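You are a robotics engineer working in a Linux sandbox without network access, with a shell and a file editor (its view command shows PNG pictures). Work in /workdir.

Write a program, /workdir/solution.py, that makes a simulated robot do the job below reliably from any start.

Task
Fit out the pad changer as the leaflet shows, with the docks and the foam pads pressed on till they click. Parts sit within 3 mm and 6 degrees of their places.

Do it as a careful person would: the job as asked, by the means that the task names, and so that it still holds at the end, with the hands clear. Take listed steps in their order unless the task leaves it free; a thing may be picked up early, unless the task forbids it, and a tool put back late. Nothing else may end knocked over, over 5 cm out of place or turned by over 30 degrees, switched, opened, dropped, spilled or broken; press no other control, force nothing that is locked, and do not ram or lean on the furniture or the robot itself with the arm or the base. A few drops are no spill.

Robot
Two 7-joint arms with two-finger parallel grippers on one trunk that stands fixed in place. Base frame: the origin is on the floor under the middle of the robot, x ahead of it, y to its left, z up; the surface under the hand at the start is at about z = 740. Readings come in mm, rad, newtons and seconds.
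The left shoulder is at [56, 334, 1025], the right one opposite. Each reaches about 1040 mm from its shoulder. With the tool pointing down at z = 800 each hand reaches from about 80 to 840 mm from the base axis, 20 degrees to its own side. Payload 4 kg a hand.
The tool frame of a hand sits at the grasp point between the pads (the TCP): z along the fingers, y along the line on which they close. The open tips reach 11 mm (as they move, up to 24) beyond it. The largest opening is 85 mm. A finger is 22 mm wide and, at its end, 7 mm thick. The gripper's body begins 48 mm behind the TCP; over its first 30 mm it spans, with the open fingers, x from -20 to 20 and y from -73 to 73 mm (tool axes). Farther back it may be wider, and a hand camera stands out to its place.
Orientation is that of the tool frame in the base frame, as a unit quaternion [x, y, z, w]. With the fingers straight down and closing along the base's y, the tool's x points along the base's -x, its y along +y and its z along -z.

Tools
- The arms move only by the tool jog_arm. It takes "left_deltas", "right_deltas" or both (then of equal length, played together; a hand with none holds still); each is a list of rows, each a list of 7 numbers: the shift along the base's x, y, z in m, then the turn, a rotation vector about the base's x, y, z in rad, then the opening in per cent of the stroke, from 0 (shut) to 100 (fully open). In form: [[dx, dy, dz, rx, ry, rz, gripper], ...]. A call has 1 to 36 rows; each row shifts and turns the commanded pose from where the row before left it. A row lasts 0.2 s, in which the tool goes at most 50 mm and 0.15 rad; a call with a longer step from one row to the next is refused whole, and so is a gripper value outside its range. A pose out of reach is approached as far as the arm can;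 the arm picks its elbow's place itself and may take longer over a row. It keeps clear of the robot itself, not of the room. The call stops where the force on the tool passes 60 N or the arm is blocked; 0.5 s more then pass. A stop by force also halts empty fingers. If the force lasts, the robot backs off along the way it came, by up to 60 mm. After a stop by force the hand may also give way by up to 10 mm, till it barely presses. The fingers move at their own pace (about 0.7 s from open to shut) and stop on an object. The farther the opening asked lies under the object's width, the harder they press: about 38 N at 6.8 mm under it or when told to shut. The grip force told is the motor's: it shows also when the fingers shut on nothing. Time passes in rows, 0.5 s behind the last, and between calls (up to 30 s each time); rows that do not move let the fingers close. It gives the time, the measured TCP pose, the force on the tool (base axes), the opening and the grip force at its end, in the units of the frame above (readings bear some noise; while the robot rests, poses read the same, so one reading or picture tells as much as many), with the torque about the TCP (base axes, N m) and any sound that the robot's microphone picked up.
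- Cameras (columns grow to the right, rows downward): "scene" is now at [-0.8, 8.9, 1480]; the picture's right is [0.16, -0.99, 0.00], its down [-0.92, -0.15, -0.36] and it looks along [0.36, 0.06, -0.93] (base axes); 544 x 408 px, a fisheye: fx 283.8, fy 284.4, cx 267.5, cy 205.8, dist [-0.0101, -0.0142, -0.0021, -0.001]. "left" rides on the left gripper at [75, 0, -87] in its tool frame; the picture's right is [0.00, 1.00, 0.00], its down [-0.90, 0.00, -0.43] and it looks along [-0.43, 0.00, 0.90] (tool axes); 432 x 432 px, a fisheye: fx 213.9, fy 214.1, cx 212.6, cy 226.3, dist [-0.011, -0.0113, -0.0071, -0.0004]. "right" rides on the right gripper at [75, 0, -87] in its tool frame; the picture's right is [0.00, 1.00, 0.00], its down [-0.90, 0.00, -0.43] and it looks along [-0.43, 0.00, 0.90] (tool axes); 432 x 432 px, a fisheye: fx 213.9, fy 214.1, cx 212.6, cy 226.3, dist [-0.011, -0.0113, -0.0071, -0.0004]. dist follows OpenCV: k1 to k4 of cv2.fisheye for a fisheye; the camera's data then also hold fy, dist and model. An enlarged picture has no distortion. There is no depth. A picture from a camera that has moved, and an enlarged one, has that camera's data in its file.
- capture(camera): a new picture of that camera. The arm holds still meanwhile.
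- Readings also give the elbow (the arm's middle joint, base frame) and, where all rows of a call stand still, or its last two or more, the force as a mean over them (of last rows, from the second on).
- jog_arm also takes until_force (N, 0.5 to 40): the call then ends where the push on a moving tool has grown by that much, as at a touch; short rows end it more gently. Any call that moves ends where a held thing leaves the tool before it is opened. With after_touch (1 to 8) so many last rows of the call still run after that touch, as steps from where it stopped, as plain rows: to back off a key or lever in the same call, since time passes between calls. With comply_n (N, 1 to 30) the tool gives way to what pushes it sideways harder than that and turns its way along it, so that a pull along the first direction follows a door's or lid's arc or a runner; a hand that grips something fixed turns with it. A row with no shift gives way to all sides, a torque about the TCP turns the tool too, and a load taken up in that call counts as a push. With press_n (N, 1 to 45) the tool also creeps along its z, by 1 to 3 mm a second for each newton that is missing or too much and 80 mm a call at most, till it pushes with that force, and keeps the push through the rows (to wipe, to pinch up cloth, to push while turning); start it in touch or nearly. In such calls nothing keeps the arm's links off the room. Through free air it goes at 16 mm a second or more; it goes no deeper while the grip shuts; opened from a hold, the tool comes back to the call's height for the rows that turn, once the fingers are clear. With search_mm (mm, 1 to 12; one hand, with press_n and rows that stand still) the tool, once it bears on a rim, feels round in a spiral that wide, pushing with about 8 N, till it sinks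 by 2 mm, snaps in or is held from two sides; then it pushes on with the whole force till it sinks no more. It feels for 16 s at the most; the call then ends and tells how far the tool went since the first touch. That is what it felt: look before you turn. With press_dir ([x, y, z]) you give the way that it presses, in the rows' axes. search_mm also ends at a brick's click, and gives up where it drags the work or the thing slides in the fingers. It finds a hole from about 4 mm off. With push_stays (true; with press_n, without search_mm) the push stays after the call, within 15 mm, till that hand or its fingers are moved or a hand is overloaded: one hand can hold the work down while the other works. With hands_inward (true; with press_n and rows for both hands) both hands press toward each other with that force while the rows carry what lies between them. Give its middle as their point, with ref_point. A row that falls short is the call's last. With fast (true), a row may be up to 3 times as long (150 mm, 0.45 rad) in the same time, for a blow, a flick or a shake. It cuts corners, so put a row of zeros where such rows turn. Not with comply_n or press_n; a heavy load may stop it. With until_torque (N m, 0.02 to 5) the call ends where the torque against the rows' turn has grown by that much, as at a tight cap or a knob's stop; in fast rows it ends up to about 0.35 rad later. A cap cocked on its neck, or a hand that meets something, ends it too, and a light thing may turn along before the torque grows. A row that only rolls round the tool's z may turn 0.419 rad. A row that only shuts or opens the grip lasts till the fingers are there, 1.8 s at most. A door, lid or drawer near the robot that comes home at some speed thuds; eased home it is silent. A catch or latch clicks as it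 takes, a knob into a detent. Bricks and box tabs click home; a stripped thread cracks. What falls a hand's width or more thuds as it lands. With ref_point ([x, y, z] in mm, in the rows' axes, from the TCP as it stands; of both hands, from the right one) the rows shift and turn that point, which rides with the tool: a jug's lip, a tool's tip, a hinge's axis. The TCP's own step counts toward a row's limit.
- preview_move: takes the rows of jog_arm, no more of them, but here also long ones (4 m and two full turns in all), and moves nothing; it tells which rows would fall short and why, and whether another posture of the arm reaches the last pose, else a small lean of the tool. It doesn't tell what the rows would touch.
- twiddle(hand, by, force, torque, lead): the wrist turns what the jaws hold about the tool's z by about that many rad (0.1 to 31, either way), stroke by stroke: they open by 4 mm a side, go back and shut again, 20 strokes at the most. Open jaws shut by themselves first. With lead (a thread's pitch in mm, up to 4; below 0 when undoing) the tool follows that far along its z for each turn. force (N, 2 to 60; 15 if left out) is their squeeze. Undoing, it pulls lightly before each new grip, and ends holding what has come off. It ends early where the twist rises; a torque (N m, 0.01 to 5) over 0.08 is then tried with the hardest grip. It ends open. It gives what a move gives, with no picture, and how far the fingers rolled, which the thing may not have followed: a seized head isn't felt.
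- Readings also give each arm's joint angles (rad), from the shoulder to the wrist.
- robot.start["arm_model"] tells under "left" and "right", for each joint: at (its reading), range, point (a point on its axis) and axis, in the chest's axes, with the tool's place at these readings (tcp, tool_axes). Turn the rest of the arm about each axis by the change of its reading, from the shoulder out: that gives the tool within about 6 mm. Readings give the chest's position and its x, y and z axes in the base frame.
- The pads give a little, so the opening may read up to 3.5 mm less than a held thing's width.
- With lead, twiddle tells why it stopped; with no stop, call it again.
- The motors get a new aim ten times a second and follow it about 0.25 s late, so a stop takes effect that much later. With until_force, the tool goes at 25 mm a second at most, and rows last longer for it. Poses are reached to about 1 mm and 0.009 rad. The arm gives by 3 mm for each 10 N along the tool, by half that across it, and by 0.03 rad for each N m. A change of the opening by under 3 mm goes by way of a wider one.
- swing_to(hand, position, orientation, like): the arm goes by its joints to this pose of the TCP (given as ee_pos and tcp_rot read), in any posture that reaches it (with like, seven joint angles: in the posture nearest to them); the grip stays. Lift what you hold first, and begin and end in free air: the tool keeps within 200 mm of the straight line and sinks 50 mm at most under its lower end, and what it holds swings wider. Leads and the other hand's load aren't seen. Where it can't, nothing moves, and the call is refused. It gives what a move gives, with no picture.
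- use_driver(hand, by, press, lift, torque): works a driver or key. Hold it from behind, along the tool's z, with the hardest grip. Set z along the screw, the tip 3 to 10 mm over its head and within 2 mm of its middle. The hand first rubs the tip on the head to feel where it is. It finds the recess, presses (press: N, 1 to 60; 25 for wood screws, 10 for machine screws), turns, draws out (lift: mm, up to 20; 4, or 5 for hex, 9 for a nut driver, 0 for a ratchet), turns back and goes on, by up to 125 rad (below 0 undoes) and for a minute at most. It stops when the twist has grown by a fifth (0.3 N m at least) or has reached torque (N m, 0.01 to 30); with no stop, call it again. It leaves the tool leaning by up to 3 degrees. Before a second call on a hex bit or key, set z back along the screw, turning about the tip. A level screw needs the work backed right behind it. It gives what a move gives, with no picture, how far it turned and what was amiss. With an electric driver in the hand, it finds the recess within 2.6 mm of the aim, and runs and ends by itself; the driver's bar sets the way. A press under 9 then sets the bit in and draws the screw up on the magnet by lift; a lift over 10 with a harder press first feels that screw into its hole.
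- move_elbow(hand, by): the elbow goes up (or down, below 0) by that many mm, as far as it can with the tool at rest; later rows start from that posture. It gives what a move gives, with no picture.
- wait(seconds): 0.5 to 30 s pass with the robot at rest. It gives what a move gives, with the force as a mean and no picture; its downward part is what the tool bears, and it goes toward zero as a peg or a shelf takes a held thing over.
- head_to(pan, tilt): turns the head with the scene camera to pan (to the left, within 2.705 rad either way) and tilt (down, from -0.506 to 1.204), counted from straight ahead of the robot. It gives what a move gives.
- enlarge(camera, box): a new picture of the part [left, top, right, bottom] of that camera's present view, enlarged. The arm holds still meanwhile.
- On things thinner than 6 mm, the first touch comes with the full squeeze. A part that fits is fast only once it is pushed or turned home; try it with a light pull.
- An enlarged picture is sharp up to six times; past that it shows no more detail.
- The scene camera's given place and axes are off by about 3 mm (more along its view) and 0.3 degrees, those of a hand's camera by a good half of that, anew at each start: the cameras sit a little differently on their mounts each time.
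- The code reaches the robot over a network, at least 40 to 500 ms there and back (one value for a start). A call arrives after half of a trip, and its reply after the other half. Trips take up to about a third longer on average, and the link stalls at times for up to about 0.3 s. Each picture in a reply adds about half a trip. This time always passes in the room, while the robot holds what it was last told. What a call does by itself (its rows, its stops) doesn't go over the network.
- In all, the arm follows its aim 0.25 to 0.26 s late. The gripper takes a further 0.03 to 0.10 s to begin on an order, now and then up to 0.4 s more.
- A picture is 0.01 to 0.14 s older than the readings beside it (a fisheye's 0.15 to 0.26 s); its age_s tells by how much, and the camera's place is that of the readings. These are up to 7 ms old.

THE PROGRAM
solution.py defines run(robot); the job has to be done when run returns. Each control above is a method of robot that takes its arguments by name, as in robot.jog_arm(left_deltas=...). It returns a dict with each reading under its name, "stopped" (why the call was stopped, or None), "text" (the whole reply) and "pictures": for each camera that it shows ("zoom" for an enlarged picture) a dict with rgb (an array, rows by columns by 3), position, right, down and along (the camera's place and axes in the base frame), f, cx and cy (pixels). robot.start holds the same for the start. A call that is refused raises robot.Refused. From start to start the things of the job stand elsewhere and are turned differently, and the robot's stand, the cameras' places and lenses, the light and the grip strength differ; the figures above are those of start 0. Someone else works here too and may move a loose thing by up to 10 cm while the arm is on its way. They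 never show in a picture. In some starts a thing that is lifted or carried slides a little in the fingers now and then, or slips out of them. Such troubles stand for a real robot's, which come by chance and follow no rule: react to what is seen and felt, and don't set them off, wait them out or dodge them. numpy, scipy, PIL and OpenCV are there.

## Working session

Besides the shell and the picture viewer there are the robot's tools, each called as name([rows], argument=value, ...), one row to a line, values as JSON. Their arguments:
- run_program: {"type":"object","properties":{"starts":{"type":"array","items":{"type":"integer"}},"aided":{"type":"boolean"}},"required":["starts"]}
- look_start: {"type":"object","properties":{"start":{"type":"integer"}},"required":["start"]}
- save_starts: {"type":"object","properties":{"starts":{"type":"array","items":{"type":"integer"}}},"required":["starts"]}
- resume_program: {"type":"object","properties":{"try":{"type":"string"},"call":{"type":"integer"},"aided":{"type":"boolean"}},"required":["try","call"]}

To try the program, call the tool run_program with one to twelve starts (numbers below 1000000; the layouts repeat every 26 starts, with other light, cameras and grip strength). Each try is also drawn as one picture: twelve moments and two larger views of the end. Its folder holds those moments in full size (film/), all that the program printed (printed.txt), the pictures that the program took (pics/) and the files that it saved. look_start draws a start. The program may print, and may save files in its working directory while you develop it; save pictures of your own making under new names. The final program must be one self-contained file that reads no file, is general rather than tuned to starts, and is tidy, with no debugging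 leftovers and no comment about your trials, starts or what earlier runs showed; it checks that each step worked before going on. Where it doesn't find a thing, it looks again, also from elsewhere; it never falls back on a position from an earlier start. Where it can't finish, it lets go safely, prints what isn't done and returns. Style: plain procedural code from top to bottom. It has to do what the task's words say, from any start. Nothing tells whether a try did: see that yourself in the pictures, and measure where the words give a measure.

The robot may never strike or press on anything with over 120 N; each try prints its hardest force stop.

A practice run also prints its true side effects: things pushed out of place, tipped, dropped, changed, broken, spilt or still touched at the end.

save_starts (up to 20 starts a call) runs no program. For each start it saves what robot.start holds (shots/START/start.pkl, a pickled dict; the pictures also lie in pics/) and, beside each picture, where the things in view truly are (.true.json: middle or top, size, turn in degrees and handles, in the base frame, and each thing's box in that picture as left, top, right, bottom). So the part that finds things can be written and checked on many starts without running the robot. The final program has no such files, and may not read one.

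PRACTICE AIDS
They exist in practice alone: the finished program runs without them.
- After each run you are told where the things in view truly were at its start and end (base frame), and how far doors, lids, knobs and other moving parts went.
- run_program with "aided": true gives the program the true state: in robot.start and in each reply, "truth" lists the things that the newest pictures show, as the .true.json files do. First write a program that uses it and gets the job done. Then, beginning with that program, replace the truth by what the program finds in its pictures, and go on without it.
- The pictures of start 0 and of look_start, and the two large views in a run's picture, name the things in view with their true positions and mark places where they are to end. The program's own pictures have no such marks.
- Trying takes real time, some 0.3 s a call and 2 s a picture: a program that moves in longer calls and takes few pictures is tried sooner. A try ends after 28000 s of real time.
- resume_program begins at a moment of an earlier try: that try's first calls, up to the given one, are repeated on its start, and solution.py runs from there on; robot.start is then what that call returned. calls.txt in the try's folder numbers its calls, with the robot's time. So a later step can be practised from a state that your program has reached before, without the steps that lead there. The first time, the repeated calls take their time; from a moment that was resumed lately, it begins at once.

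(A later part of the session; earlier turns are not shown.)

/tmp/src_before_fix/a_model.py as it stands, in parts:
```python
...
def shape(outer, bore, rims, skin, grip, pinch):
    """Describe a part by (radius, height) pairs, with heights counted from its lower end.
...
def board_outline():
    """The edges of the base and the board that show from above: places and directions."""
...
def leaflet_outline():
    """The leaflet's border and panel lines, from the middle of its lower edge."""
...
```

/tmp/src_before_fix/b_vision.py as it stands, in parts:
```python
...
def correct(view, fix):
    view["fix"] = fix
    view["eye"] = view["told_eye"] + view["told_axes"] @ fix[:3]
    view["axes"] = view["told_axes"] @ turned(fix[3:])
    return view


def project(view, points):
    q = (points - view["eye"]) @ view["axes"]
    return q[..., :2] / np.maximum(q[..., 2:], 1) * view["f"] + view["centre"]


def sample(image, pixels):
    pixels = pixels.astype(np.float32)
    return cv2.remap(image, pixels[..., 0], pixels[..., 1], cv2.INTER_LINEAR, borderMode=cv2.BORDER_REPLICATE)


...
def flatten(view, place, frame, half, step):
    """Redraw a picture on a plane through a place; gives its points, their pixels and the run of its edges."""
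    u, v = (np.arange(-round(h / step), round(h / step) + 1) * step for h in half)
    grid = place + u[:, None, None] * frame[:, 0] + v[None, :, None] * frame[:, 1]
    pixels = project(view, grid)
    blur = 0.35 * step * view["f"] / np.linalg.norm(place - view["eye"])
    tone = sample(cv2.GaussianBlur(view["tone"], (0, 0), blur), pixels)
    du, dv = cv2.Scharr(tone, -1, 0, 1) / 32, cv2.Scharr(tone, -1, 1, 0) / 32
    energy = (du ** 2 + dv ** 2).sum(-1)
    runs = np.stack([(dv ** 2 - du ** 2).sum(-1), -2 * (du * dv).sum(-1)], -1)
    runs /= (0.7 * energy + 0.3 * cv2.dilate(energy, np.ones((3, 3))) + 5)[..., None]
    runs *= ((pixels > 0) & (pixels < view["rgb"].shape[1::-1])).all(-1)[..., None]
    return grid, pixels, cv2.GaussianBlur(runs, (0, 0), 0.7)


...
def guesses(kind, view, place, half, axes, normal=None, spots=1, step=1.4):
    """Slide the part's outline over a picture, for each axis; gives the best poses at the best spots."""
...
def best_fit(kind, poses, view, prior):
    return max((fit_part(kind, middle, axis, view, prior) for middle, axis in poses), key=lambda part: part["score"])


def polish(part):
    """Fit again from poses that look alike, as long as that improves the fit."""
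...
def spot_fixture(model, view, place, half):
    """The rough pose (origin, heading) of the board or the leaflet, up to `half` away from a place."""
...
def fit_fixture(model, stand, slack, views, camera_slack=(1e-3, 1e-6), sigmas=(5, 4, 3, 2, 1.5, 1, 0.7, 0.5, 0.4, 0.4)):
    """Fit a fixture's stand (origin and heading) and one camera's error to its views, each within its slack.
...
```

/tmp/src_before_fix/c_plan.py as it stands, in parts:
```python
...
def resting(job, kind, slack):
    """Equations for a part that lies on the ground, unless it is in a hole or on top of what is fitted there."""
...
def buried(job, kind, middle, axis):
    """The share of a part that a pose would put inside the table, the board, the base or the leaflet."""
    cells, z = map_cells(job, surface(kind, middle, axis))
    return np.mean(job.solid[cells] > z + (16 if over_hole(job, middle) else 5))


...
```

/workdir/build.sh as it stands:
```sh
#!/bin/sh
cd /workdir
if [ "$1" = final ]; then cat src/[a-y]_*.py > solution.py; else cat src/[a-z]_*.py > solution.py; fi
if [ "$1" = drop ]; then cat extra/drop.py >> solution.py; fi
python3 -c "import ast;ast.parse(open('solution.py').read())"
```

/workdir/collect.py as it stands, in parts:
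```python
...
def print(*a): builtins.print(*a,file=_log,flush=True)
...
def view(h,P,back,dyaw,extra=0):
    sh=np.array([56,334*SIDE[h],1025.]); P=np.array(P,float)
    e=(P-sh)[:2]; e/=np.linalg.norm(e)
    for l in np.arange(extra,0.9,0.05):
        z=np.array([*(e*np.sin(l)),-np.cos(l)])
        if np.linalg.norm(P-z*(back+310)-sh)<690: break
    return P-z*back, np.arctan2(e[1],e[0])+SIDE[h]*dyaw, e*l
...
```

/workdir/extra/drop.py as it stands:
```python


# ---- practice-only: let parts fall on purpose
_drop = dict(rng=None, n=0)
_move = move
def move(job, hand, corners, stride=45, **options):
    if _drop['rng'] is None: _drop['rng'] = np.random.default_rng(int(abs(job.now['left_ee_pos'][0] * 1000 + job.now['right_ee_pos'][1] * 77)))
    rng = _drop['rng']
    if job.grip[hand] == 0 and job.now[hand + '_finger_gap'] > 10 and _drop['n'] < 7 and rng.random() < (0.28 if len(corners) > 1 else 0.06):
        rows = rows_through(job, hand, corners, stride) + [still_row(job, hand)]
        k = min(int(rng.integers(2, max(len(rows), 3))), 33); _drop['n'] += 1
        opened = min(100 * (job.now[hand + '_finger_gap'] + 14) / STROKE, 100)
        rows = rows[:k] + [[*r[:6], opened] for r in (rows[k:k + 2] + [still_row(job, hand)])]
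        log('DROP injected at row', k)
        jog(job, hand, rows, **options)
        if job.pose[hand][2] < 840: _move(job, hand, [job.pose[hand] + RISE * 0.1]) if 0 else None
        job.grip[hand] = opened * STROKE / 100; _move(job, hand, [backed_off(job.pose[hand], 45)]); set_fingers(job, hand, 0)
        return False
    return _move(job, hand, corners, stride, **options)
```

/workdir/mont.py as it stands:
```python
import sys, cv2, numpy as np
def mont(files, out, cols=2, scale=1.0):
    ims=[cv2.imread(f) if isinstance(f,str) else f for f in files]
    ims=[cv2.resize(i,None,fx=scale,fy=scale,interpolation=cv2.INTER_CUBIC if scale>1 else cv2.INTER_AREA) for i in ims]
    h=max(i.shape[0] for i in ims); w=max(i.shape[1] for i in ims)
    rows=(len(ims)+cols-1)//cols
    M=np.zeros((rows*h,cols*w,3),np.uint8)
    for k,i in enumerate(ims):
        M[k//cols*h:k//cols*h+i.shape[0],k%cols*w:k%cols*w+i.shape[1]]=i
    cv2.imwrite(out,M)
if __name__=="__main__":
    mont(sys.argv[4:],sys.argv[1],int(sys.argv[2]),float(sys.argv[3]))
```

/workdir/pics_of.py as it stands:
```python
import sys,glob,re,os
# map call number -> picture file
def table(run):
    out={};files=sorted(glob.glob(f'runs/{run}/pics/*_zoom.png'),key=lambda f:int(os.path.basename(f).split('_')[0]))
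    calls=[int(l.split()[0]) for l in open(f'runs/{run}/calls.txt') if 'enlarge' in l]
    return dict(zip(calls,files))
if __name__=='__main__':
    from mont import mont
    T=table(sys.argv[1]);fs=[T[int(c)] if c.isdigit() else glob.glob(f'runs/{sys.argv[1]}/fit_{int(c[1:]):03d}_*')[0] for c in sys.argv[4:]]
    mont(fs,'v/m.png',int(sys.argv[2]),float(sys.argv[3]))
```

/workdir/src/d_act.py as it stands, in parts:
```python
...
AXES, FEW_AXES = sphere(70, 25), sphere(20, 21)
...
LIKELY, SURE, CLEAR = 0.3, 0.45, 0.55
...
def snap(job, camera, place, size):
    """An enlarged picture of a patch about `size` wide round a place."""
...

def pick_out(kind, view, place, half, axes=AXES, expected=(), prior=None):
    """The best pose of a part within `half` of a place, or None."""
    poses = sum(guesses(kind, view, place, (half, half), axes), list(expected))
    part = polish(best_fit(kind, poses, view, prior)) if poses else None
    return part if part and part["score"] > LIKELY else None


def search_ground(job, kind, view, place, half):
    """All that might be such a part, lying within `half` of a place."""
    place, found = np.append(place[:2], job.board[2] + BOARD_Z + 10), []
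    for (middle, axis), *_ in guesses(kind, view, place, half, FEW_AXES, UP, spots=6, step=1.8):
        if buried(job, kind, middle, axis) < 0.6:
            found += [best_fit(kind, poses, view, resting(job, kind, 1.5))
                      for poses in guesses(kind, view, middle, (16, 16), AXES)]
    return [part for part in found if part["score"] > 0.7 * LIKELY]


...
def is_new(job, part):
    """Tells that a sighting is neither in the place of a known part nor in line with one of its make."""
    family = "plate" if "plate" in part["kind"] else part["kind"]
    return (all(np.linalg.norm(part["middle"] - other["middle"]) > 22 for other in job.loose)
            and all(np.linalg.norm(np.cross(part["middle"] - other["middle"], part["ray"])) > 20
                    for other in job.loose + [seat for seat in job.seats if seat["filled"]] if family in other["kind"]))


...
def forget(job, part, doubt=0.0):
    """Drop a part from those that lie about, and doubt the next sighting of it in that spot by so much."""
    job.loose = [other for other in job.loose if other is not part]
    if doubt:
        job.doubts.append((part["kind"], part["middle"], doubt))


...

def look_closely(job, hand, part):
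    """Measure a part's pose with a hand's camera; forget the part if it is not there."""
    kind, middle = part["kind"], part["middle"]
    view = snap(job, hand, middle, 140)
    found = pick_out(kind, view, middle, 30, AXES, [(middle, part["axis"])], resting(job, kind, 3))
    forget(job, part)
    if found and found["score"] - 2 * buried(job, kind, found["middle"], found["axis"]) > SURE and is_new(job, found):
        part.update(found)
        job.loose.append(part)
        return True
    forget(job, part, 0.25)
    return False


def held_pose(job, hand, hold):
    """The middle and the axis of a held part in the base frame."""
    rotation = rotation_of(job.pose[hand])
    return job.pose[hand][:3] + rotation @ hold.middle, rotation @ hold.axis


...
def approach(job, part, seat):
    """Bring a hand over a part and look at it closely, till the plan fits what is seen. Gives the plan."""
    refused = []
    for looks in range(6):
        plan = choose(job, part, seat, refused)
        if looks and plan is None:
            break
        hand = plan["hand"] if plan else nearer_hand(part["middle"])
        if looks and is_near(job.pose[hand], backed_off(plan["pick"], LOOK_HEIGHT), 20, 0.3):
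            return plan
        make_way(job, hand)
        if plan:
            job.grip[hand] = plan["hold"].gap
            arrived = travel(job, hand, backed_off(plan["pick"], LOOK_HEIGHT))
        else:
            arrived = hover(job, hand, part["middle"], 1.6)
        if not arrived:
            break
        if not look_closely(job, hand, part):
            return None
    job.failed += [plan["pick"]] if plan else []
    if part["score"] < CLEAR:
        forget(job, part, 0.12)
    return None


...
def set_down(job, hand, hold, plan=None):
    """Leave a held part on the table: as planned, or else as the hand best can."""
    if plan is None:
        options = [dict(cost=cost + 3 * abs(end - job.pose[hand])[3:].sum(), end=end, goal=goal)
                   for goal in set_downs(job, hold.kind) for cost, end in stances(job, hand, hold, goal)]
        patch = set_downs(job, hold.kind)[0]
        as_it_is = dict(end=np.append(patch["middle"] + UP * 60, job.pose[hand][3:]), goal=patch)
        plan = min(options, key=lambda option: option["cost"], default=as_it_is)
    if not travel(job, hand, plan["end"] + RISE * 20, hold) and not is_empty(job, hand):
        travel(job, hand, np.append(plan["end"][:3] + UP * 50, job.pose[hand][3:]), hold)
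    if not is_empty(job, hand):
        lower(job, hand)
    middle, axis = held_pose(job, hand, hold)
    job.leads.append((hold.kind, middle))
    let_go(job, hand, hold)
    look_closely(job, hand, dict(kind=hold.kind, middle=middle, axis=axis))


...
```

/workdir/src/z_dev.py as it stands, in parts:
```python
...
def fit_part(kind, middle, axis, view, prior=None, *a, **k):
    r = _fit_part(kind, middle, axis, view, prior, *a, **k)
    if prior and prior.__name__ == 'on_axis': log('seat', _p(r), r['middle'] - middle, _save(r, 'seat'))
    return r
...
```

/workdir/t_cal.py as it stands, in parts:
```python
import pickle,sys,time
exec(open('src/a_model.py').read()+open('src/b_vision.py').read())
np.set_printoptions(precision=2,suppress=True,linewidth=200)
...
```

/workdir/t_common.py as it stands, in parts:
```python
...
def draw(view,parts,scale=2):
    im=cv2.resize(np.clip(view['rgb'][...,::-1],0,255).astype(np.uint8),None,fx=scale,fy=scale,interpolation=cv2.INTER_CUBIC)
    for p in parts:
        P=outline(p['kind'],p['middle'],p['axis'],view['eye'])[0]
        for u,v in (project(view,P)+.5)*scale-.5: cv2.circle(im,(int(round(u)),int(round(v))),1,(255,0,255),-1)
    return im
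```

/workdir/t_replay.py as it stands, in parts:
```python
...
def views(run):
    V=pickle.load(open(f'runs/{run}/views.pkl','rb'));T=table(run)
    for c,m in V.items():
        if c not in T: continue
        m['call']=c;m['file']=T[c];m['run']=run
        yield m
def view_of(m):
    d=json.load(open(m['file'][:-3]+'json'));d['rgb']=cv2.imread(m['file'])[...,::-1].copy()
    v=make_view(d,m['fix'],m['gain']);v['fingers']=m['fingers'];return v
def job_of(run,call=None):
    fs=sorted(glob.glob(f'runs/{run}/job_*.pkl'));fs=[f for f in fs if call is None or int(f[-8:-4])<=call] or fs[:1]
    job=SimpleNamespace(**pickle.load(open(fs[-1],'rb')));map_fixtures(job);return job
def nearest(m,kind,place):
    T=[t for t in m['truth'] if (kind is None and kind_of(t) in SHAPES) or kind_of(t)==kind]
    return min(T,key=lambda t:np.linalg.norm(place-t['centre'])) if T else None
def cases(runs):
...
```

```bash
cd /workdir; cat > /tmp/t1.py <<'EOF'
import sys; sys.path.insert(0,'/workdir')
from t_replay import *
run='018_start27';job=job_of(run,105)
m=[m for m in views(run) if m['call']==105][0];v=view_of(m);kind,place,half,axes,expected,_=m['pick']
t=nearest(m,kind,place);print(t,place,expected)
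pr=resting(job,kind,3)
for mid,ax in sum(guesses(kind,v,place,(half,half),axes),[]):
    p=fit_part(kind,mid,ax,v,pr);print(mid,ax,'->',p['middle'],p['axis'],p['score'])
ims=[]
for dy in (0,2,4,6):
    p=fit_part(kind,np.array(t['centre'])+[0,dy,0],np.array([1.,0,0]),v,pr);print(p['middle'],p['axis'],p['score']);ims.append(draw(v,[p],1))
cv2.imwrite('/workdir/v/m.png',np.hstack(ims))
EOF
OMP_NUM_THREADS=1 python3 /tmp/t1.py
```

```text
{'name': 'tall dock', 'centre': [404.0, -122.0, 754.0], 'size': [28.0, 28.0, 52.0], 'yaw': -89.0, 'tilt': 90, 'foot_top_z': [736.0, 772.0]} [ 404.82 -106.21  754.67] [(array([ 404.82, -106.21,  754.67]), array([ 1., -0.,  0.]))]
[414.51 -78.2  749.1 ] [0.06 1.   0.  ] -> [417.18 -77.53 753.76] [0.13 0.98 0.16] 0.27357140789922824
[413.29 -76.8  749.81] [ 0.   -1.   -0.04] -> [416.5  -77.68 754.47] [-0.02 -1.   -0.05] 0.2497750237826472
[413.29 -86.6  749.79] [ 0.03  0.84 -0.54] -> [417.33 -86.81 757.64] [-0.01  0.88 -0.48] 0.212580178479054
[415.72 -80.99 748.4 ] [-0.2   0.61 -0.77] -> [420.18 -82.55 761.1 ] [-0.29  0.61 -0.73] 0.19264048466477918
[413.29 -76.8  749.81] [ 0.21 -0.92  0.33] -> [416.63 -76.75 755.24] [ 0.22 -0.9   0.38] 0.2217975124433637
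[413.29 -76.8  749.81] [-0.19 -0.89 -0.42] -> [420.31 -77.29 761.49] [-0.3  -0.78 -0.54] 0.18204224224870344
[ 402.81 -121.98  753.35] [1.   0.01 0.  ] 0.7252350255323781
[ 402.81 -121.98  753.35] [1.   0.01 0.  ] 0.7256001289867652
[ 402.72 -121.91  753.22] [1.   0.02 0.  ] 0.7109277299467354
[ 403.19 -118.69  754.28] [ 1.    0.05 -0.03] 0.29523488776478424
```

View /workdir/v/m.png

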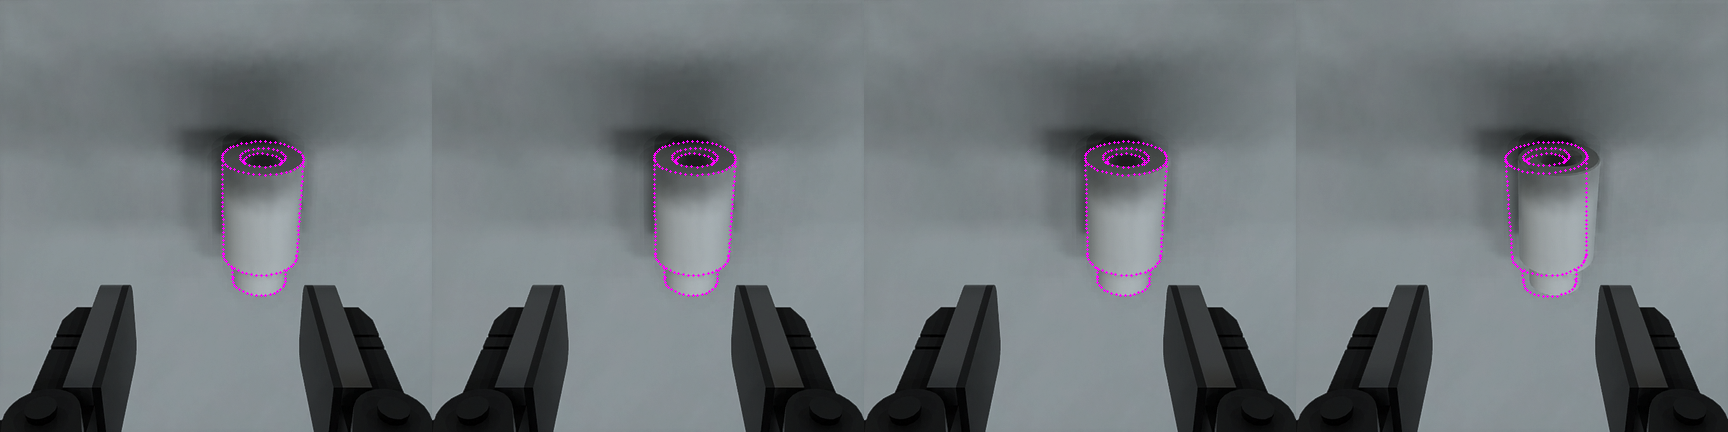

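```bash
cd /workdir; python3 - <<'EOF'
p='src/d_act.py'
s=open(p).read()
old=s[s.index('def pick_out(kind'):s.index('def search_ground')]
new='''def pick_out(kind, view, place, half, axes=AXES, expected=(), prior=None):
    """The best pose of a part within `half` of a place, or None."""
    best = dict(score=0)
    for poses in guesses(kind, view, place, (half, half), axes, spots=3) or [[]]:
        if best["score"] < CLEAR and poses + list(expected):
            best = max(best, polish(best_fit(kind, poses + list(expected), view, prior)), key=lambda part: part["score"])
        expected = ()
    return best if best["score"] > LIKELY else None


'''
s=s.replace(old,new)
open(p,'w').write(s)
EOF
cat > /tmp/t2.py <<'EOF'
import sys; sys.path.insert(0,'/workdir')
from t_replay import *
import t_common
# every hand look: search without the expected pose and with an offset place; count hits
rng=np.random.default_rng(0);res={}
kinds=sys.argv[1].split(',')
for what,kind,m,job in cases(sys.argv[2:]):
    if what!='look' or not any(k in kind for k in kinds): continue
    t=nearest(m,kind,m['place'])
    if t is None or np.linalg.norm(m['place']-t['centre'])>25: continue
    v=view_of(m);place=np.array(t['centre'])+[*rng.uniform(-18,18,2),0]
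    out=[]
    for name,fl in VARIANTS.items() if 'VARIANTS' in globals() else [('',None)]:
        G=guesses(kind,v,place,(30,30),AXES,spots=3)
        sc=[best_fit(kind,p,v,resting(job,kind,3)) for p in G]
        ok=[np.linalg.norm(p['middle']-t['centre'])<8 and p['score']>.4 for p in sc]
        rank=ok.index(True) if True in ok else -1
        res.setdefault(kind,[]).append(rank)
        if rank!=0: print(m['run'],m['call'],kind,'T',t['tilt'],rank,[round(p['score'],2) for p in sc])
for k,r in res.items(): print(k,len(r),{x:r.count(x) for x in set(r)})
EOF
OMP_NUM_THREADS=1 python3 /tmp/t2.py dock $(cd runs; ls -d 01[4568]_start*) 2>&1 | tail -30
```

```text
015_start0 116 tall dock T 0 1 [np.float64(0.31), np.float64(0.7), np.float64(0.18)]
015_start8 143 tall dock T 90 -1 [np.float64(0.37), np.float64(0.25), np.float64(0.18)]
016_start29 151 tall dock T 90 -1 [np.float64(0.3), np.float64(0.13), np.float64(0.23)]
016_start30 227 tall dock T 90 1 [np.float64(0.29), np.float64(0.64), np.float64(0.34)]
016_start32 112 tall dock T 0 -1 [np.float64(0.63)]
016_start36 231 tall dock T 0 -1 [np.float64(0.31), np.float64(0.25), np.float64(0.18)]
016_start36 262 tall dock T 0 -1 [np.float64(0.52), np.float64(0.25), np.float64(0.32)]
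016_start36 264 tall dock T 0 -1 [np.float64(0.38), np.float64(0.17), np.float64(0.28)]
016_start36 348 tall dock T 0 -1 [np.float64(0.53), np.float64(0.1), np.float64(0.27)]
016_start36 350 tall dock T 0 -1 [np.float64(0.51), np.float64(0.24), np.float64(0.28)]
016_start36 434 tall dock T 0 -1 [np.float64(0.52), np.float64(0.21), np.float64(0.29)]
016_start36 436 tall dock T 0 -1 [np.float64(0.51), np.float64(0.28), np.float64(0.22)]
018_start27 96 tall dock T 90 -1 [np.float64(0.26), np.float64(0.55), np.float64(0.22)]
018_start27 105 tall dock T 90 -1 [np.float64(0.28), np.float64(0.33), np.float64(0.14)]
018_start28 60 short dock T 180 -1 [np.float64(0.61), np.float64(0.04)]
018_start28 158 tall dock T 0 -1 [np.float64(0.59)]
018_start30 110 tall dock T 0 -1 [np.float64(0.65), np.float64(0.31), np.float64(0.32)]
018_start30 187 tall dock T 90 1 [np.float64(0.25), np.float64(0.66), np.float64(0.27)]
018_start30 259 tall dock T 0 -1 [np.float64(0.72), np.float64(0.46), np.float64(0.21)]
018_start30 423 tall dock T 0 -1 [np.float64(0.69), np.float64(0.41), np.float64(0.29)]
short dock 42 {0: 41, -1: 1}
tall dock 61 {0: 42, 1: 3, -1: 16}
```

```bash
cd /workdir; cat > t_coarse.py <<'EOF'
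from t_replay import *
import t_common
# coarse search on stored hand looks, without the expected pose and with an offset place
def make_flatten(hp,sub,floor):
    def flatten(view, place, frame, half, step):
        u, v = (np.arange(-round(h / step), round(h / step) + 1) * step for h in half)
        grid = place + u[:, None, None] * frame[:, 0] + v[None, :, None] * frame[:, 1]
        pixels = project(view, grid)
        blur = 0.35 * step * view["f"] / np.linalg.norm(place - view["eye"])
        tone = sample(cv2.GaussianBlur(view["tone"], (0, 0), blur), pixels)
        if hp: tone=tone-cv2.GaussianBlur(tone,(0,0),hp)
        du, dv = cv2.Scharr(tone, -1, 0, 1) / 32, cv2.Scharr(tone, -1, 1, 0) / 32
        energy = (du ** 2 + dv ** 2).sum(-1)
        runs = np.stack([(dv ** 2 - du ** 2).sum(-1), -2 * (du * dv).sum(-1)], -1)
        runs /= (0.7 * energy + 0.3 * cv2.dilate(energy, np.ones((3, 3))) + floor)[..., None]
        runs *= ((pixels > 0) & (pixels < view["rgb"].shape[1::-1])).all(-1)[..., None]
        runs=cv2.GaussianBlur(runs, (0, 0), 0.7)
        if sub: runs=(runs-sub*cv2.GaussianBlur(runs,(0,0),3))/(1-.4*sub)
        return grid, pixels, runs
    return flatten
if __name__=='__main__':
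    VAR=eval(sys.argv[2]);rng=np.random.default_rng(0);res={}
    kinds=sys.argv[1].split(',')
    for what,kind,m,job in cases(sys.argv[3:]):
        if what!='look' or not any(k in kind for k in kinds) or not m['pick'][4]: continue
        t=nearest(m,kind,m['place'])
        if t is None or np.linalg.norm(m['place']-t['centre'])>25: continue
        v=view_of(m);pr=resting(job,kind,3)
        ref=fit_part(kind,np.array(t['centre']),m['pick'][4][0][1],v,pr)
        if ref['score']<.5: continue
        for rep in range(2):
            place=np.array(t['centre'])+[*rng.uniform(-18,18,2),0]
            for var in VAR:
                t_common.flatten=make_flatten(*var)
                G=guesses(kind,v,place,(30,30),AXES,spots=3);rank=-1
                for i,g in enumerate(G):
                    p=best_fit(kind,g,v,pr)
                    if p['score']>.3 and p['score']<ref['score']-.05: p=polish(p)
                    if np.linalg.norm(p['middle']-t['centre'])<5 and p['score']>ref['score']-.06: rank=i;break
                res.setdefault((kind,'lying' if t['tilt']>20 else 'up',var),[]).append(rank)
    for k,r in sorted(res.items()): print(k,len(r),{x:r.count(x) for x in sorted(set(r))})
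EOF
R=$(cd runs; ls -d 01[34568]_start*); export OMP_NUM_THREADS=1
python3 t_coarse.py "tall" "[(0,0,5),(2,0,2),(3,0,3)]" $R > /tmp/o1 2>&1 &
python3 t_coarse.py "tall" "[(0,.7,5),(0,1,5),(0,.8,2),(2,.7,2)]" $R > /tmp/o2 2>&1; wait; cat /tmp/o1 /tmp/o2
```

```text
('tall dock', 'lying', (0, 0, 5)) 48 {-1: 3, 0: 35, 1: 10}
('tall dock', 'lying', (2, 0, 2)) 48 {0: 47, 1: 1}
('tall dock', 'lying', (3, 0, 3)) 48 {0: 48}
('tall dock', 'up', (0, 0, 5)) 68 {-1: 4, 0: 62, 1: 2}
('tall dock', 'up', (2, 0, 2)) 68 {-1: 4, 0: 64}
('tall dock', 'up', (3, 0, 3)) 68 {-1: 4, 0: 64}
('tall dock', 'lying', (0, 0.7, 5)) 48 {-1: 4, 0: 37, 1: 6, 2: 1}
('tall dock', 'lying', (0, 0.8, 2)) 48 {-1: 6, 0: 35, 1: 6, 2: 1}
('tall dock', 'lying', (0, 1, 5)) 48 {-1: 5, 0: 35, 1: 8}
('tall dock', 'lying', (2, 0.7, 2)) 48 {0: 48}
('tall dock', 'up', (0, 0.7, 5)) 68 {-1: 6, 0: 62}
('tall dock', 'up', (0, 0.8, 2)) 68 {-1: 5, 0: 62, 2: 1}
('tall dock', 'up', (0, 1, 5)) 68 {-1: 7, 0: 60, 2: 1}
('tall dock', 'up', (2, 0.7, 2)) 68 {-1: 6, 0: 62}
```

```bash
cd /workdir; cat t_head2.py; cat t_synth.py | tail -25; R=$(cd runs; ls -d 01[58]_start*); export OMP_NUM_THREADS=1
python3 t_coarse.py "short,plate" "[(0,0,5),(3,0,3)]" $R > /tmp/o1 2>&1 &
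python3 t_coarse.py "pad" "[(0,0,5),(3,0,3)]" $R > /tmp/o2 2>&1; wait; cat /tmp/o1 /tmp/o2
```

```text
"""real tiles: true scores at the true place, false scores elsewhere. Caches the false poses."""
from t_replay import *
def scenes():
    for run in sorted(os.path.basename(r) for r in glob.glob('runs/01[2-4]_*')):
        job=job_of(run,0);job.loose=[]
        M=[m for m in views(run) if m['camera']=='scene']
        rough=np.array([float(x) for x in [l for l in open(f'runs/{run}/log.txt') if 'fit_fix' in l][0].split('[')[1].split(']')[0].split()])
        M=[m for m in M if m['call']>=31 and any(np.linalg.norm(m['place']-on_board(job,[x,y,BOARD_Z]))<.1 for x,y in TILES)][:8]
        V=[view_of(m) for m in M]
        if run in('014_start33','014_start59'):
            d=json.load(open(M[0]['file'][:-3]+'json'))
            import glob as g
            f=[json.load(open(x)) for x in g.glob(f'runs/{run}/pics/*scene.json')][-1]
            fix=np.append((job.board[:3]-rough[:3])@camera_pose(f)[1],[0,0,0])
            for v in V: correct(v,fix)
            _,fix,sh=fit_fixture(board_outline(),job.board,[1e-3,1e-3,1e-3,1e-6],V,(4,.006))
        yield run,job,M,V
if __name__=='__main__':
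    part=int(sys.argv[1]);out=[]
    for i,(run,job,M,V) in enumerate(scenes()):
        if i%2!=part: continue
        T={(t['name'],tuple(np.round(np.array(t['centre'])/3))):t for m in M for t in m['truth'] if kind_of(t) in SHAPES}.values()
        t0=time.time();C=[]
        for k in SHAPES:
            for j,(v,m) in enumerate(zip(V,M)):
                for p in search_ground(job,k,v,m['place'],(130,135)):
                    p=polish(p);p['merit']=p['score']-2*buried(job,k,p['middle'],p['axis'])
                    t=min(T,key=lambda t:np.linalg.norm(p['middle']-t['centre']));d=np.linalg.norm(p['middle']-t['centre'])
                    p['true']=d<20 and kind_of(t)==k;p['on']=d<22;p['right']=p['true'] and abs(angle(p['axis'],UP)-t['tilt'])<12 and d<6;p['t']=t
                    C.append(p);out.append((run,j,k,p['middle'],p['axis'],p['true'],p['right'],p['on']))
        line=''
        for t in T:
            p=max([p for p in C if p['true'] and p['t'] is t],key=lambda p:p['merit'],default=None)
            if p is None or p['merit']<.5 or not p['right']: line+=' [%s T%d %s]'%(kind_of(t),t['tilt'],'none' if p is None else '%.2f t%d'%(p['merit'],angle(p['axis'],UP)))
        F=sorted([p for p in C if not p['true'] and not p['on'] and p['merit']>.3],key=lambda p:-p['merit'])
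        print(run,len(T),'%.0fs'%(time.time()-t0),line,'FALSE',*['%s %.2f'%(p['kind'],p['merit']) for p in F[:4]],flush=True)
    pickle.dump(out,open(f'/tmp/cands{part}.pkl','wb'))
        rgb=render(v['rgb'],v,kind,place,axis,rng)
        if rgb is None: continue
        d=json.load(open(m['file'][:-3]+'json'));d['rgb']=np.clip(rgb/m['gain'],0,255)
        return make_view(d,m['fix'],m['gain']),place,axis
if __name__=='__main__':
    rng=np.random.default_rng(int(sys.argv[3]));bad=[];N=int(sys.argv[2])
    runs=['014_start26','014_start31','014_start37','014_start38','013_start8','013_start9']
    M=[(m,job) for r in runs for job in [job_of(r,0)] for m in views(r) if 32<=m['call']<=39]
    for kind in [k for k in SHAPES if any(w in k for w in sys.argv[1].split(','))]:
        res=[];t0=time.time()
        for i in range(N):
            m,job=M[rng.integers(len(M))]
            r=synth(m,job,kind,rng,{'dock':[90,90,90,90,90,78,0,180],'late':[0,63,63,63,155,155,110] if 'small' in kind else [0,52,52,52,160,160,110],' pad':[0,20,90,90,180,160]}[kind[-4:]])
            if r is None: continue
            v,place,axis=r
            ideal=fit_part(kind,place,axis,v,resting(job,kind,1.5),(1,.7,.5))['score']
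            c=[p for p in search_ground(job,kind,v,m['place'],(130,135)) if np.linalg.norm(p['middle']-place)<25]
            p=max(c,key=lambda p:p['score'],default=None);p=polish(p) if p and p['score']>.15 else None
            res.append((ideal,p['score'] if p else 0,np.linalg.norm(p['middle']-place) if p else 99,angle(p['axis'],axis) if p else 99))
            if res[-1][1]<.4 or res[-1][3]>15:
                cc=(project(v,place)*3).astype(int);im=draw(v,[p] if p else [],3)[max(cc[1]-130,0):cc[1]+130,max(cc[0]-130,0):cc[0]+130].copy()
                cv2.putText(im,'%.2f %.2f'%res[-1][:2],(3,15),0,.5,(0,0,255),1);bad.append(im)
        res=np.array(res)
        print('%-12s n%d ideal min %.2f p10 %.2f med %.2f | found %d right %d weak(<.4) %d  %.1fs each'%(kind,len(res),res[:,0].min(),np.percentile(res[:,0],10),np.median(res[:,0]),(res[:,1]>.3).sum(),((res[:,1]>.3)&(res[:,3]<15)).sum(),(res[:,1]<.4).sum(),(time.time()-t0)/len(res)),flush=True)
    if bad: mont(bad[:24],'v/m%s.png'%(sys.argv[4] if len(sys.argv)>4 else ''),6,1)
('large plate', 'lying', (0, 0, 5)) 14 {0: 14}
('large plate', 'lying', (3, 0, 3)) 14 {0: 14}
('large plate', 'up', (0, 0, 5)) 38 {0: 38}
('large plate', 'up', (3, 0, 3)) 38 {0: 38}
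('short dock', 'lying', (0, 0, 5)) 18 {0: 18}
('short dock', 'lying', (3, 0, 3)) 18 {0: 18}
('short dock', 'up', (0, 0, 5)) 36 {-1: 1, 0: 35}
('short dock', 'up', (3, 0, 3)) 36 {0: 36}
('small plate', 'lying', (0, 0, 5)) 10 {0: 10}
('small plate', 'lying', (3, 0, 3)) 10 {0: 10}
('small plate', 'up', (0, 0, 5)) 32 {0: 32}
('small plate', 'up', (3, 0, 3)) 32 {0: 32}
('blue pad', 'lying', (0, 0, 5)) 2 {0: 2}
('blue pad', 'lying', (3, 0, 3)) 2 {0: 2}
('blue pad', 'up', (0, 0, 5)) 20 {0: 20}
('blue pad', 'up', (3, 0, 3)) 20 {0: 20}
('green pad', 'up', (0, 0, 5)) 20 {0: 20}
('green pad', 'up', (3, 0, 3)) 20 {0: 20}
('purple pad', 'lying', (0, 0, 5)) 2 {0: 2}
('purple pad', 'lying', (3, 0, 3)) 2 {0: 2}
('purple pad', 'up', (0, 0, 5)) 20 {0: 20}
('purple pad', 'up', (3, 0, 3)) 20 {0: 20}
('red pad', 'lying', (0, 0, 5)) 10 {0: 10}
('red pad', 'lying', (3, 0, 3)) 10 {0: 10}
('red pad', 'up', (0, 0, 5)) 20 {0: 20}
('red pad', 'up', (3, 0, 3)) 20 {0: 20}
```

```bash
cd /workdir; export OMP_NUM_THREADS=1
(python3 t_synth.py dock,plate,blue,red 50 1 a > /tmp/s_old 2>&1) &
sleep 5
python3 - <<'EOF'
p='src/b_vision.py'
s=open(p).read()
s=s.replace('''    tone = sample(cv2.GaussianBlur(view["tone"], (0, 0), blur), pixels)
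''','''    tone = sample(cv2.GaussianBlur(view["tone"], (0, 0), blur), pixels)
    tone -= cv2.GaussianBlur(tone, (0, 0), 3)  # Soft shadows are no edges.
''').replace("cv2.dilate(energy, np.ones((3, 3))) + 5)","cv2.dilate(energy, np.ones((3, 3))) + 3)")
open(p,'w').write(s)
EOF
python3 t_synth.py dock,plate,blue,red 50 1 b > /tmp/s_new 2>&1; wait; cat /tmp/s_old /tmp/s_new
```

```text
Still running in the background as job /tmp/bash_jobs.1000/eb8a8483867a (pid 5634).
```

```bash
cat /tmp/s_old; echo; cat /tmp/s_new
```

```text
short dock   n50 ideal min 0.48 p10 0.59 med 0.65 | found 49 right 49 weak(<.4) 1  3.2s each
tall dock    n50 ideal min 0.44 p10 0.51 med 0.68 | found 50 right 49 weak(<.4) 1  4.6s each
large plate  n50 ideal min 0.55 p10 0.71 med 0.82 | found 50 right 50 weak(<.4) 0  2.8s each
small plate  n50 ideal min 0.15 p10 0.63 med 0.75 | found 47 right 45 weak(<.4) 3  2.5s each
blue pad     n50 ideal min 0.68 p10 0.73 med 0.80 | found 50 right 49 weak(<.4) 0  2.3s each
red pad      n50 ideal min 0.54 p10 0.73 med 0.81 | found 50 right 49 weak(<.4) 0  1.8s each

short dock   n50 ideal min 0.48 p10 0.59 med 0.65 | found 49 right 44 weak(<.4) 2  3.4s each
tall dock    n50 ideal min 0.44 p10 0.51 med 0.68 | found 50 right 50 weak(<.4) 1  4.3s each
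large plate  n50 ideal min 0.55 p10 0.71 med 0.82 | found 50 right 50 weak(<.4) 0  2.9s each
small plate  n50 ideal min 0.15 p10 0.63 med 0.75 | found 48 right 47 weak(<.4) 2  2.6s each
blue pad     n50 ideal min 0.68 p10 0.73 med 0.80 | found 50 right 50 weak(<.4) 0  2.7s each
red pad      n50 ideal min 0.54 p10 0.73 med 0.81 | found 50 right 49 weak(<.4) 0  1.9s each
```

View /workdir/v/mb.png

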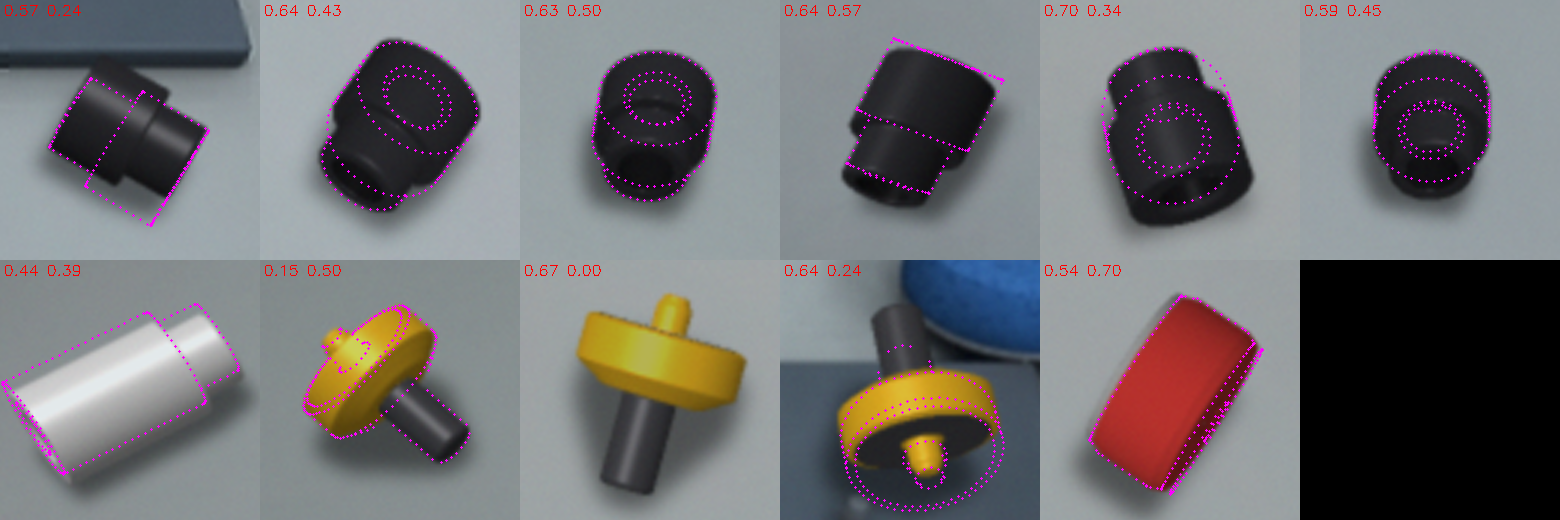

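```bash
cd /workdir; export OMP_NUM_THREADS=1
cat > /tmp/t3.py <<'EOF'
import sys; sys.path.insert(0,'/workdir')
import t_common, t_coarse, runpy
t_common.flatten=t_coarse.make_flatten(*eval(sys.argv.pop(1)))
runpy.run_path('/workdir/t_synth.py',run_name='__main__')
EOF
(for v in "(0,0,5)" "(3,0,5)"; do echo $v $(python3 /tmp/t3.py $v short 70 2 c); done > /tmp/o1 2>&1) &
for v in "(3,0,3)" "(4.5,0,4)"; do echo $v $(python3 /tmp/t3.py $v short 70 2 d); done > /tmp/o2 2>&1; wait; cat /tmp/o1 /tmp/o2
```

```text
(0,0,5) short dock n70 ideal min 0.40 p10 0.56 med 0.66 | found 69 right 69 weak(<.4) 1 2.7s each
(3,0,5) short dock n70 ideal min 0.40 p10 0.56 med 0.66 | found 68 right 66 weak(<.4) 2 2.0s each
(3,0,3) short dock n70 ideal min 0.40 p10 0.56 med 0.66 | found 68 right 66 weak(<.4) 2 2.7s each
(4.5,0,4) short dock n70 ideal min 0.40 p10 0.56 med 0.66 | found 69 right 63 weak(<.4) 2 2.2s each
```

```bash
cd /workdir; export OMP_NUM_THREADS=1
python3 - <<'EOF'
s=open('t_coarse.py').read()
s=s.replace("        if hp: tone=tone-cv2.GaussianBlur(tone,(0,0),hp)\n","")
s=s.replace("""        energy = (du ** 2 + dv ** 2).sum(-1)
""","""        if hp:
            broad=sum(g*cv2.GaussianBlur(g,(0,0),hp) for g in (du,dv)).sum(-1)
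            sharp=np.clip(1-broad/((du**2+dv**2).sum(-1)+1e-6),0,1)[...,None];du,dv=du*sharp,dv*sharp
        energy = (du ** 2 + dv ** 2).sum(-1)
""")
open('t_coarse.py','w').write(s)
EOF
R=$(cd runs; ls -d 01[34568]_start*)
(for v in "(3,0,3)" "(3,0,5)"; do echo $v $(python3 /tmp/t3.py $v short 70 2 c); done > /tmp/o1 2>&1) &
python3 t_coarse.py "tall" "[(3,0,3),(3,0,5)]" $R > /tmp/o2 2>&1; wait; cat /tmp/o1 /tmp/o2
```

```text
(3,0,3) short dock n70 ideal min 0.40 p10 0.56 med 0.66 | found 69 right 68 weak(<.4) 1 2.2s each
(3,0,5) short dock n70 ideal min 0.40 p10 0.56 med 0.66 | found 69 right 68 weak(<.4) 1 2.7s each
('tall dock', 'lying', (3, 0, 3)) 48 {0: 45, 1: 3}
('tall dock', 'lying', (3, 0, 5)) 48 {0: 45, 1: 3}
('tall dock', 'up', (3, 0, 3)) 68 {-1: 3, 0: 65}
('tall dock', 'up', (3, 0, 5)) 68 {-1: 3, 0: 65}
```

```bash
cd /workdir; export OMP_NUM_THREADS=1
python3 - <<'EOF'
p='src/b_vision.py'
s=open(p).read()
s=s.replace('''    tone -= cv2.GaussianBlur(tone, (0, 0), 3)  # Soft shadows are no edges.
''','')
s=s.replace('''    du, dv = cv2.Scharr(tone, -1, 0, 1) / 32, cv2.Scharr(tone, -1, 1, 0) / 32
''','''    slopes = cv2.Scharr(tone, -1, 0, 1) / 32, cv2.Scharr(tone, -1, 1, 0) / 32
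    softness = (sum(slope * cv2.GaussianBlur(slope, (0, 0), 3) for slope in slopes).sum(-1)
                / sum(slope ** 2 + 1e-6 for slope in slopes).sum(-1))
    du, dv = (slope * np.clip(1 - softness, 0, 1)[..., None] for slope in slopes)  # Soft shadows are no edges.
''')
open(p,'w').write(s)

p='src/d_act.py'
s=open(p).read()
old=s[s.index('def pick_out(kind'):s.index('def search_ground')]
new='''def pick_out(kind, view, place, half, axes=AXES, expected=(), prior=None):
    """The best pose of a part within `half` of a place, or None."""
    first, *others = guesses(kind, view, place, (half, half), axes, spots=3) or [[]]
    best = None
    for poses in filter(None, [first + list(expected), *others]):
        part = polish(best_fit(kind, poses, view, prior))
        if part["score"] > (best["score"] if best else LIKELY):
            best = part
        if part["score"] > CLEAR:
            break
    return best


'''
s=s.replace(old,new)
old=s[s.index('def look_closely('):s.index('def held_pose(')]
new='''def look_closely(job, hand, part, doubt):
    """Measure a part's pose with a hand's camera. If it is not there, forget it with that much doubt."""
    kind, middle = part["kind"], part["middle"]
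    view = snap(job, hand, middle, 140)
    found = pick_out(kind, view, middle, 30, AXES, [(middle, part["axis"])], resting(job, kind, 3))
    forget(job, part)
    if found and found["score"] - 2 * buried(job, kind, found["middle"], found["axis"]) > SURE and is_new(job, found):
        part.update(found)
        job.loose.append(part)
        return True
    forget(job, part, doubt)
    return False


'''
s=s.replace(old,new)
s=s.replace("if not look_closely(job, hand, part):","if not look_closely(job, hand, part, 0.25):")
s=s.replace("look_closely(job, hand, dict(kind=hold.kind, middle=middle, axis=axis))","look_closely(job, hand, dict(kind=hold.kind, middle=middle, axis=axis), 0)")
open(p,'w').write(s)
EOF
awk 'length>120' src/[a-y]_*.py
cat > /tmp/t4.py <<'EOF'
import sys; sys.path.insert(0,'/workdir')
from t_replay import *
import t_common,t_coarse
new=t_common.flatten
for run in sys.argv[1:]:
    job=job_of(run,0);M=sorted(views(run),key=lambda m:m['call']);out=[]
    v=view_of(M[0]);correct(v,np.zeros(6))
    st=spot_fixture(board_outline(),v,M[0]['place'],np.array([200,250]))
    st,_,sh=fit_fixture(board_outline(),st,[20,20,.5,.1],[v],sigmas=(9,7,5,4,3,2))
    out.append('board %.0f %.2f'%(np.linalg.norm(st[:3]-job.board[:3]),sh))
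    v=view_of(M[1]);correct(v,np.zeros(6));place=M[1]['place']-[60,0,110]
    lf=spot_fixture(leaflet_outline(),v,place,np.array([120,150]))
    lf,_,sh=fit_fixture(leaflet_outline(),lf,[20,20,.1,.1],[v],sigmas=(6,4,3,2,1.5))
    out.append('leaf %.0f %.2f'%(np.linalg.norm(lf[:3]-job.leaflet[:3]),sh))
    m=[m for m in M if m['camera']=='left'][2];v=view_of(m)
    b=spot_fixture(board_outline(),v,st[:3],np.array([40,40]))
    out.append('hand %.0f %.3f'%(np.linalg.norm(b[:3]-job.board[:3]),b[3]-job.board[3]))
    print(run,*out,sep=' | ')
EOF
python3 /tmp/t4.py $(cd runs; ls -d 01[4568]_start*)
```

```text
014_start26 | board 5 0.68 | leaf 5 0.80 | hand 4 -0.002
014_start31 | board 5 0.65 | leaf 5 0.79 | hand 2 -0.001
014_start33 | board 9 0.66 | leaf 9 0.72 | hand 1 -0.001
014_start37 | board 2 0.67 | leaf 2 0.69 | hand 1 -0.004
014_start38 | board 7 0.61 | leaf 12 0.66 | hand 4 0.001
014_start57 | board 3 0.70 | leaf 3 0.82 | hand 5 0.001
014_start59 | board 10 0.67 | leaf 11 0.68 | hand 2 -0.001
014_start63 | board 7 0.67 | leaf 3 0.70 | hand 1 -0.001
015_start0 | board 6 0.61 | leaf 8 0.72 | hand 3 -0.002
015_start37 | board 3 0.66 | leaf 2 0.69 | hand 1 -0.004
015_start38 | board 7 0.63 | leaf 12 0.67 | hand 4 0.001
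015_start57 | board 3 0.68 | leaf 3 0.82 | hand 2 0.002
015_start59 | board 10 0.67 | leaf 7 0.68 | hand 2 -0.001
015_start8 | board 5 0.67 | leaf 5 0.65 | hand 2 0.001
016_start29 | board 4 0.67 | leaf 7 0.63 | hand 2 0.000
016_start30 | board 4 0.61 | leaf 6 0.69 | hand 1 -0.001
016_start32 | board 9 0.65 | leaf 10 0.67 | hand 1 -0.002
016_start36 | board 2 0.63 | leaf 5 0.67 | hand 2 -0.001
018_start27 | board 2 0.64 | leaf 8 0.72 | hand 2 0.000
018_start28 | board 2 0.68 | leaf 7 0.69 | hand 3 -0.000
018_start30 | board 3 0.61 | leaf 3 0.72 | hand 0 -0.000
018_start36 | board 2 0.63 | leaf 5 0.67 | hand 2 -0.000
```

```bash
cd /workdir; ./build.sh
```

```text
(no output)
```

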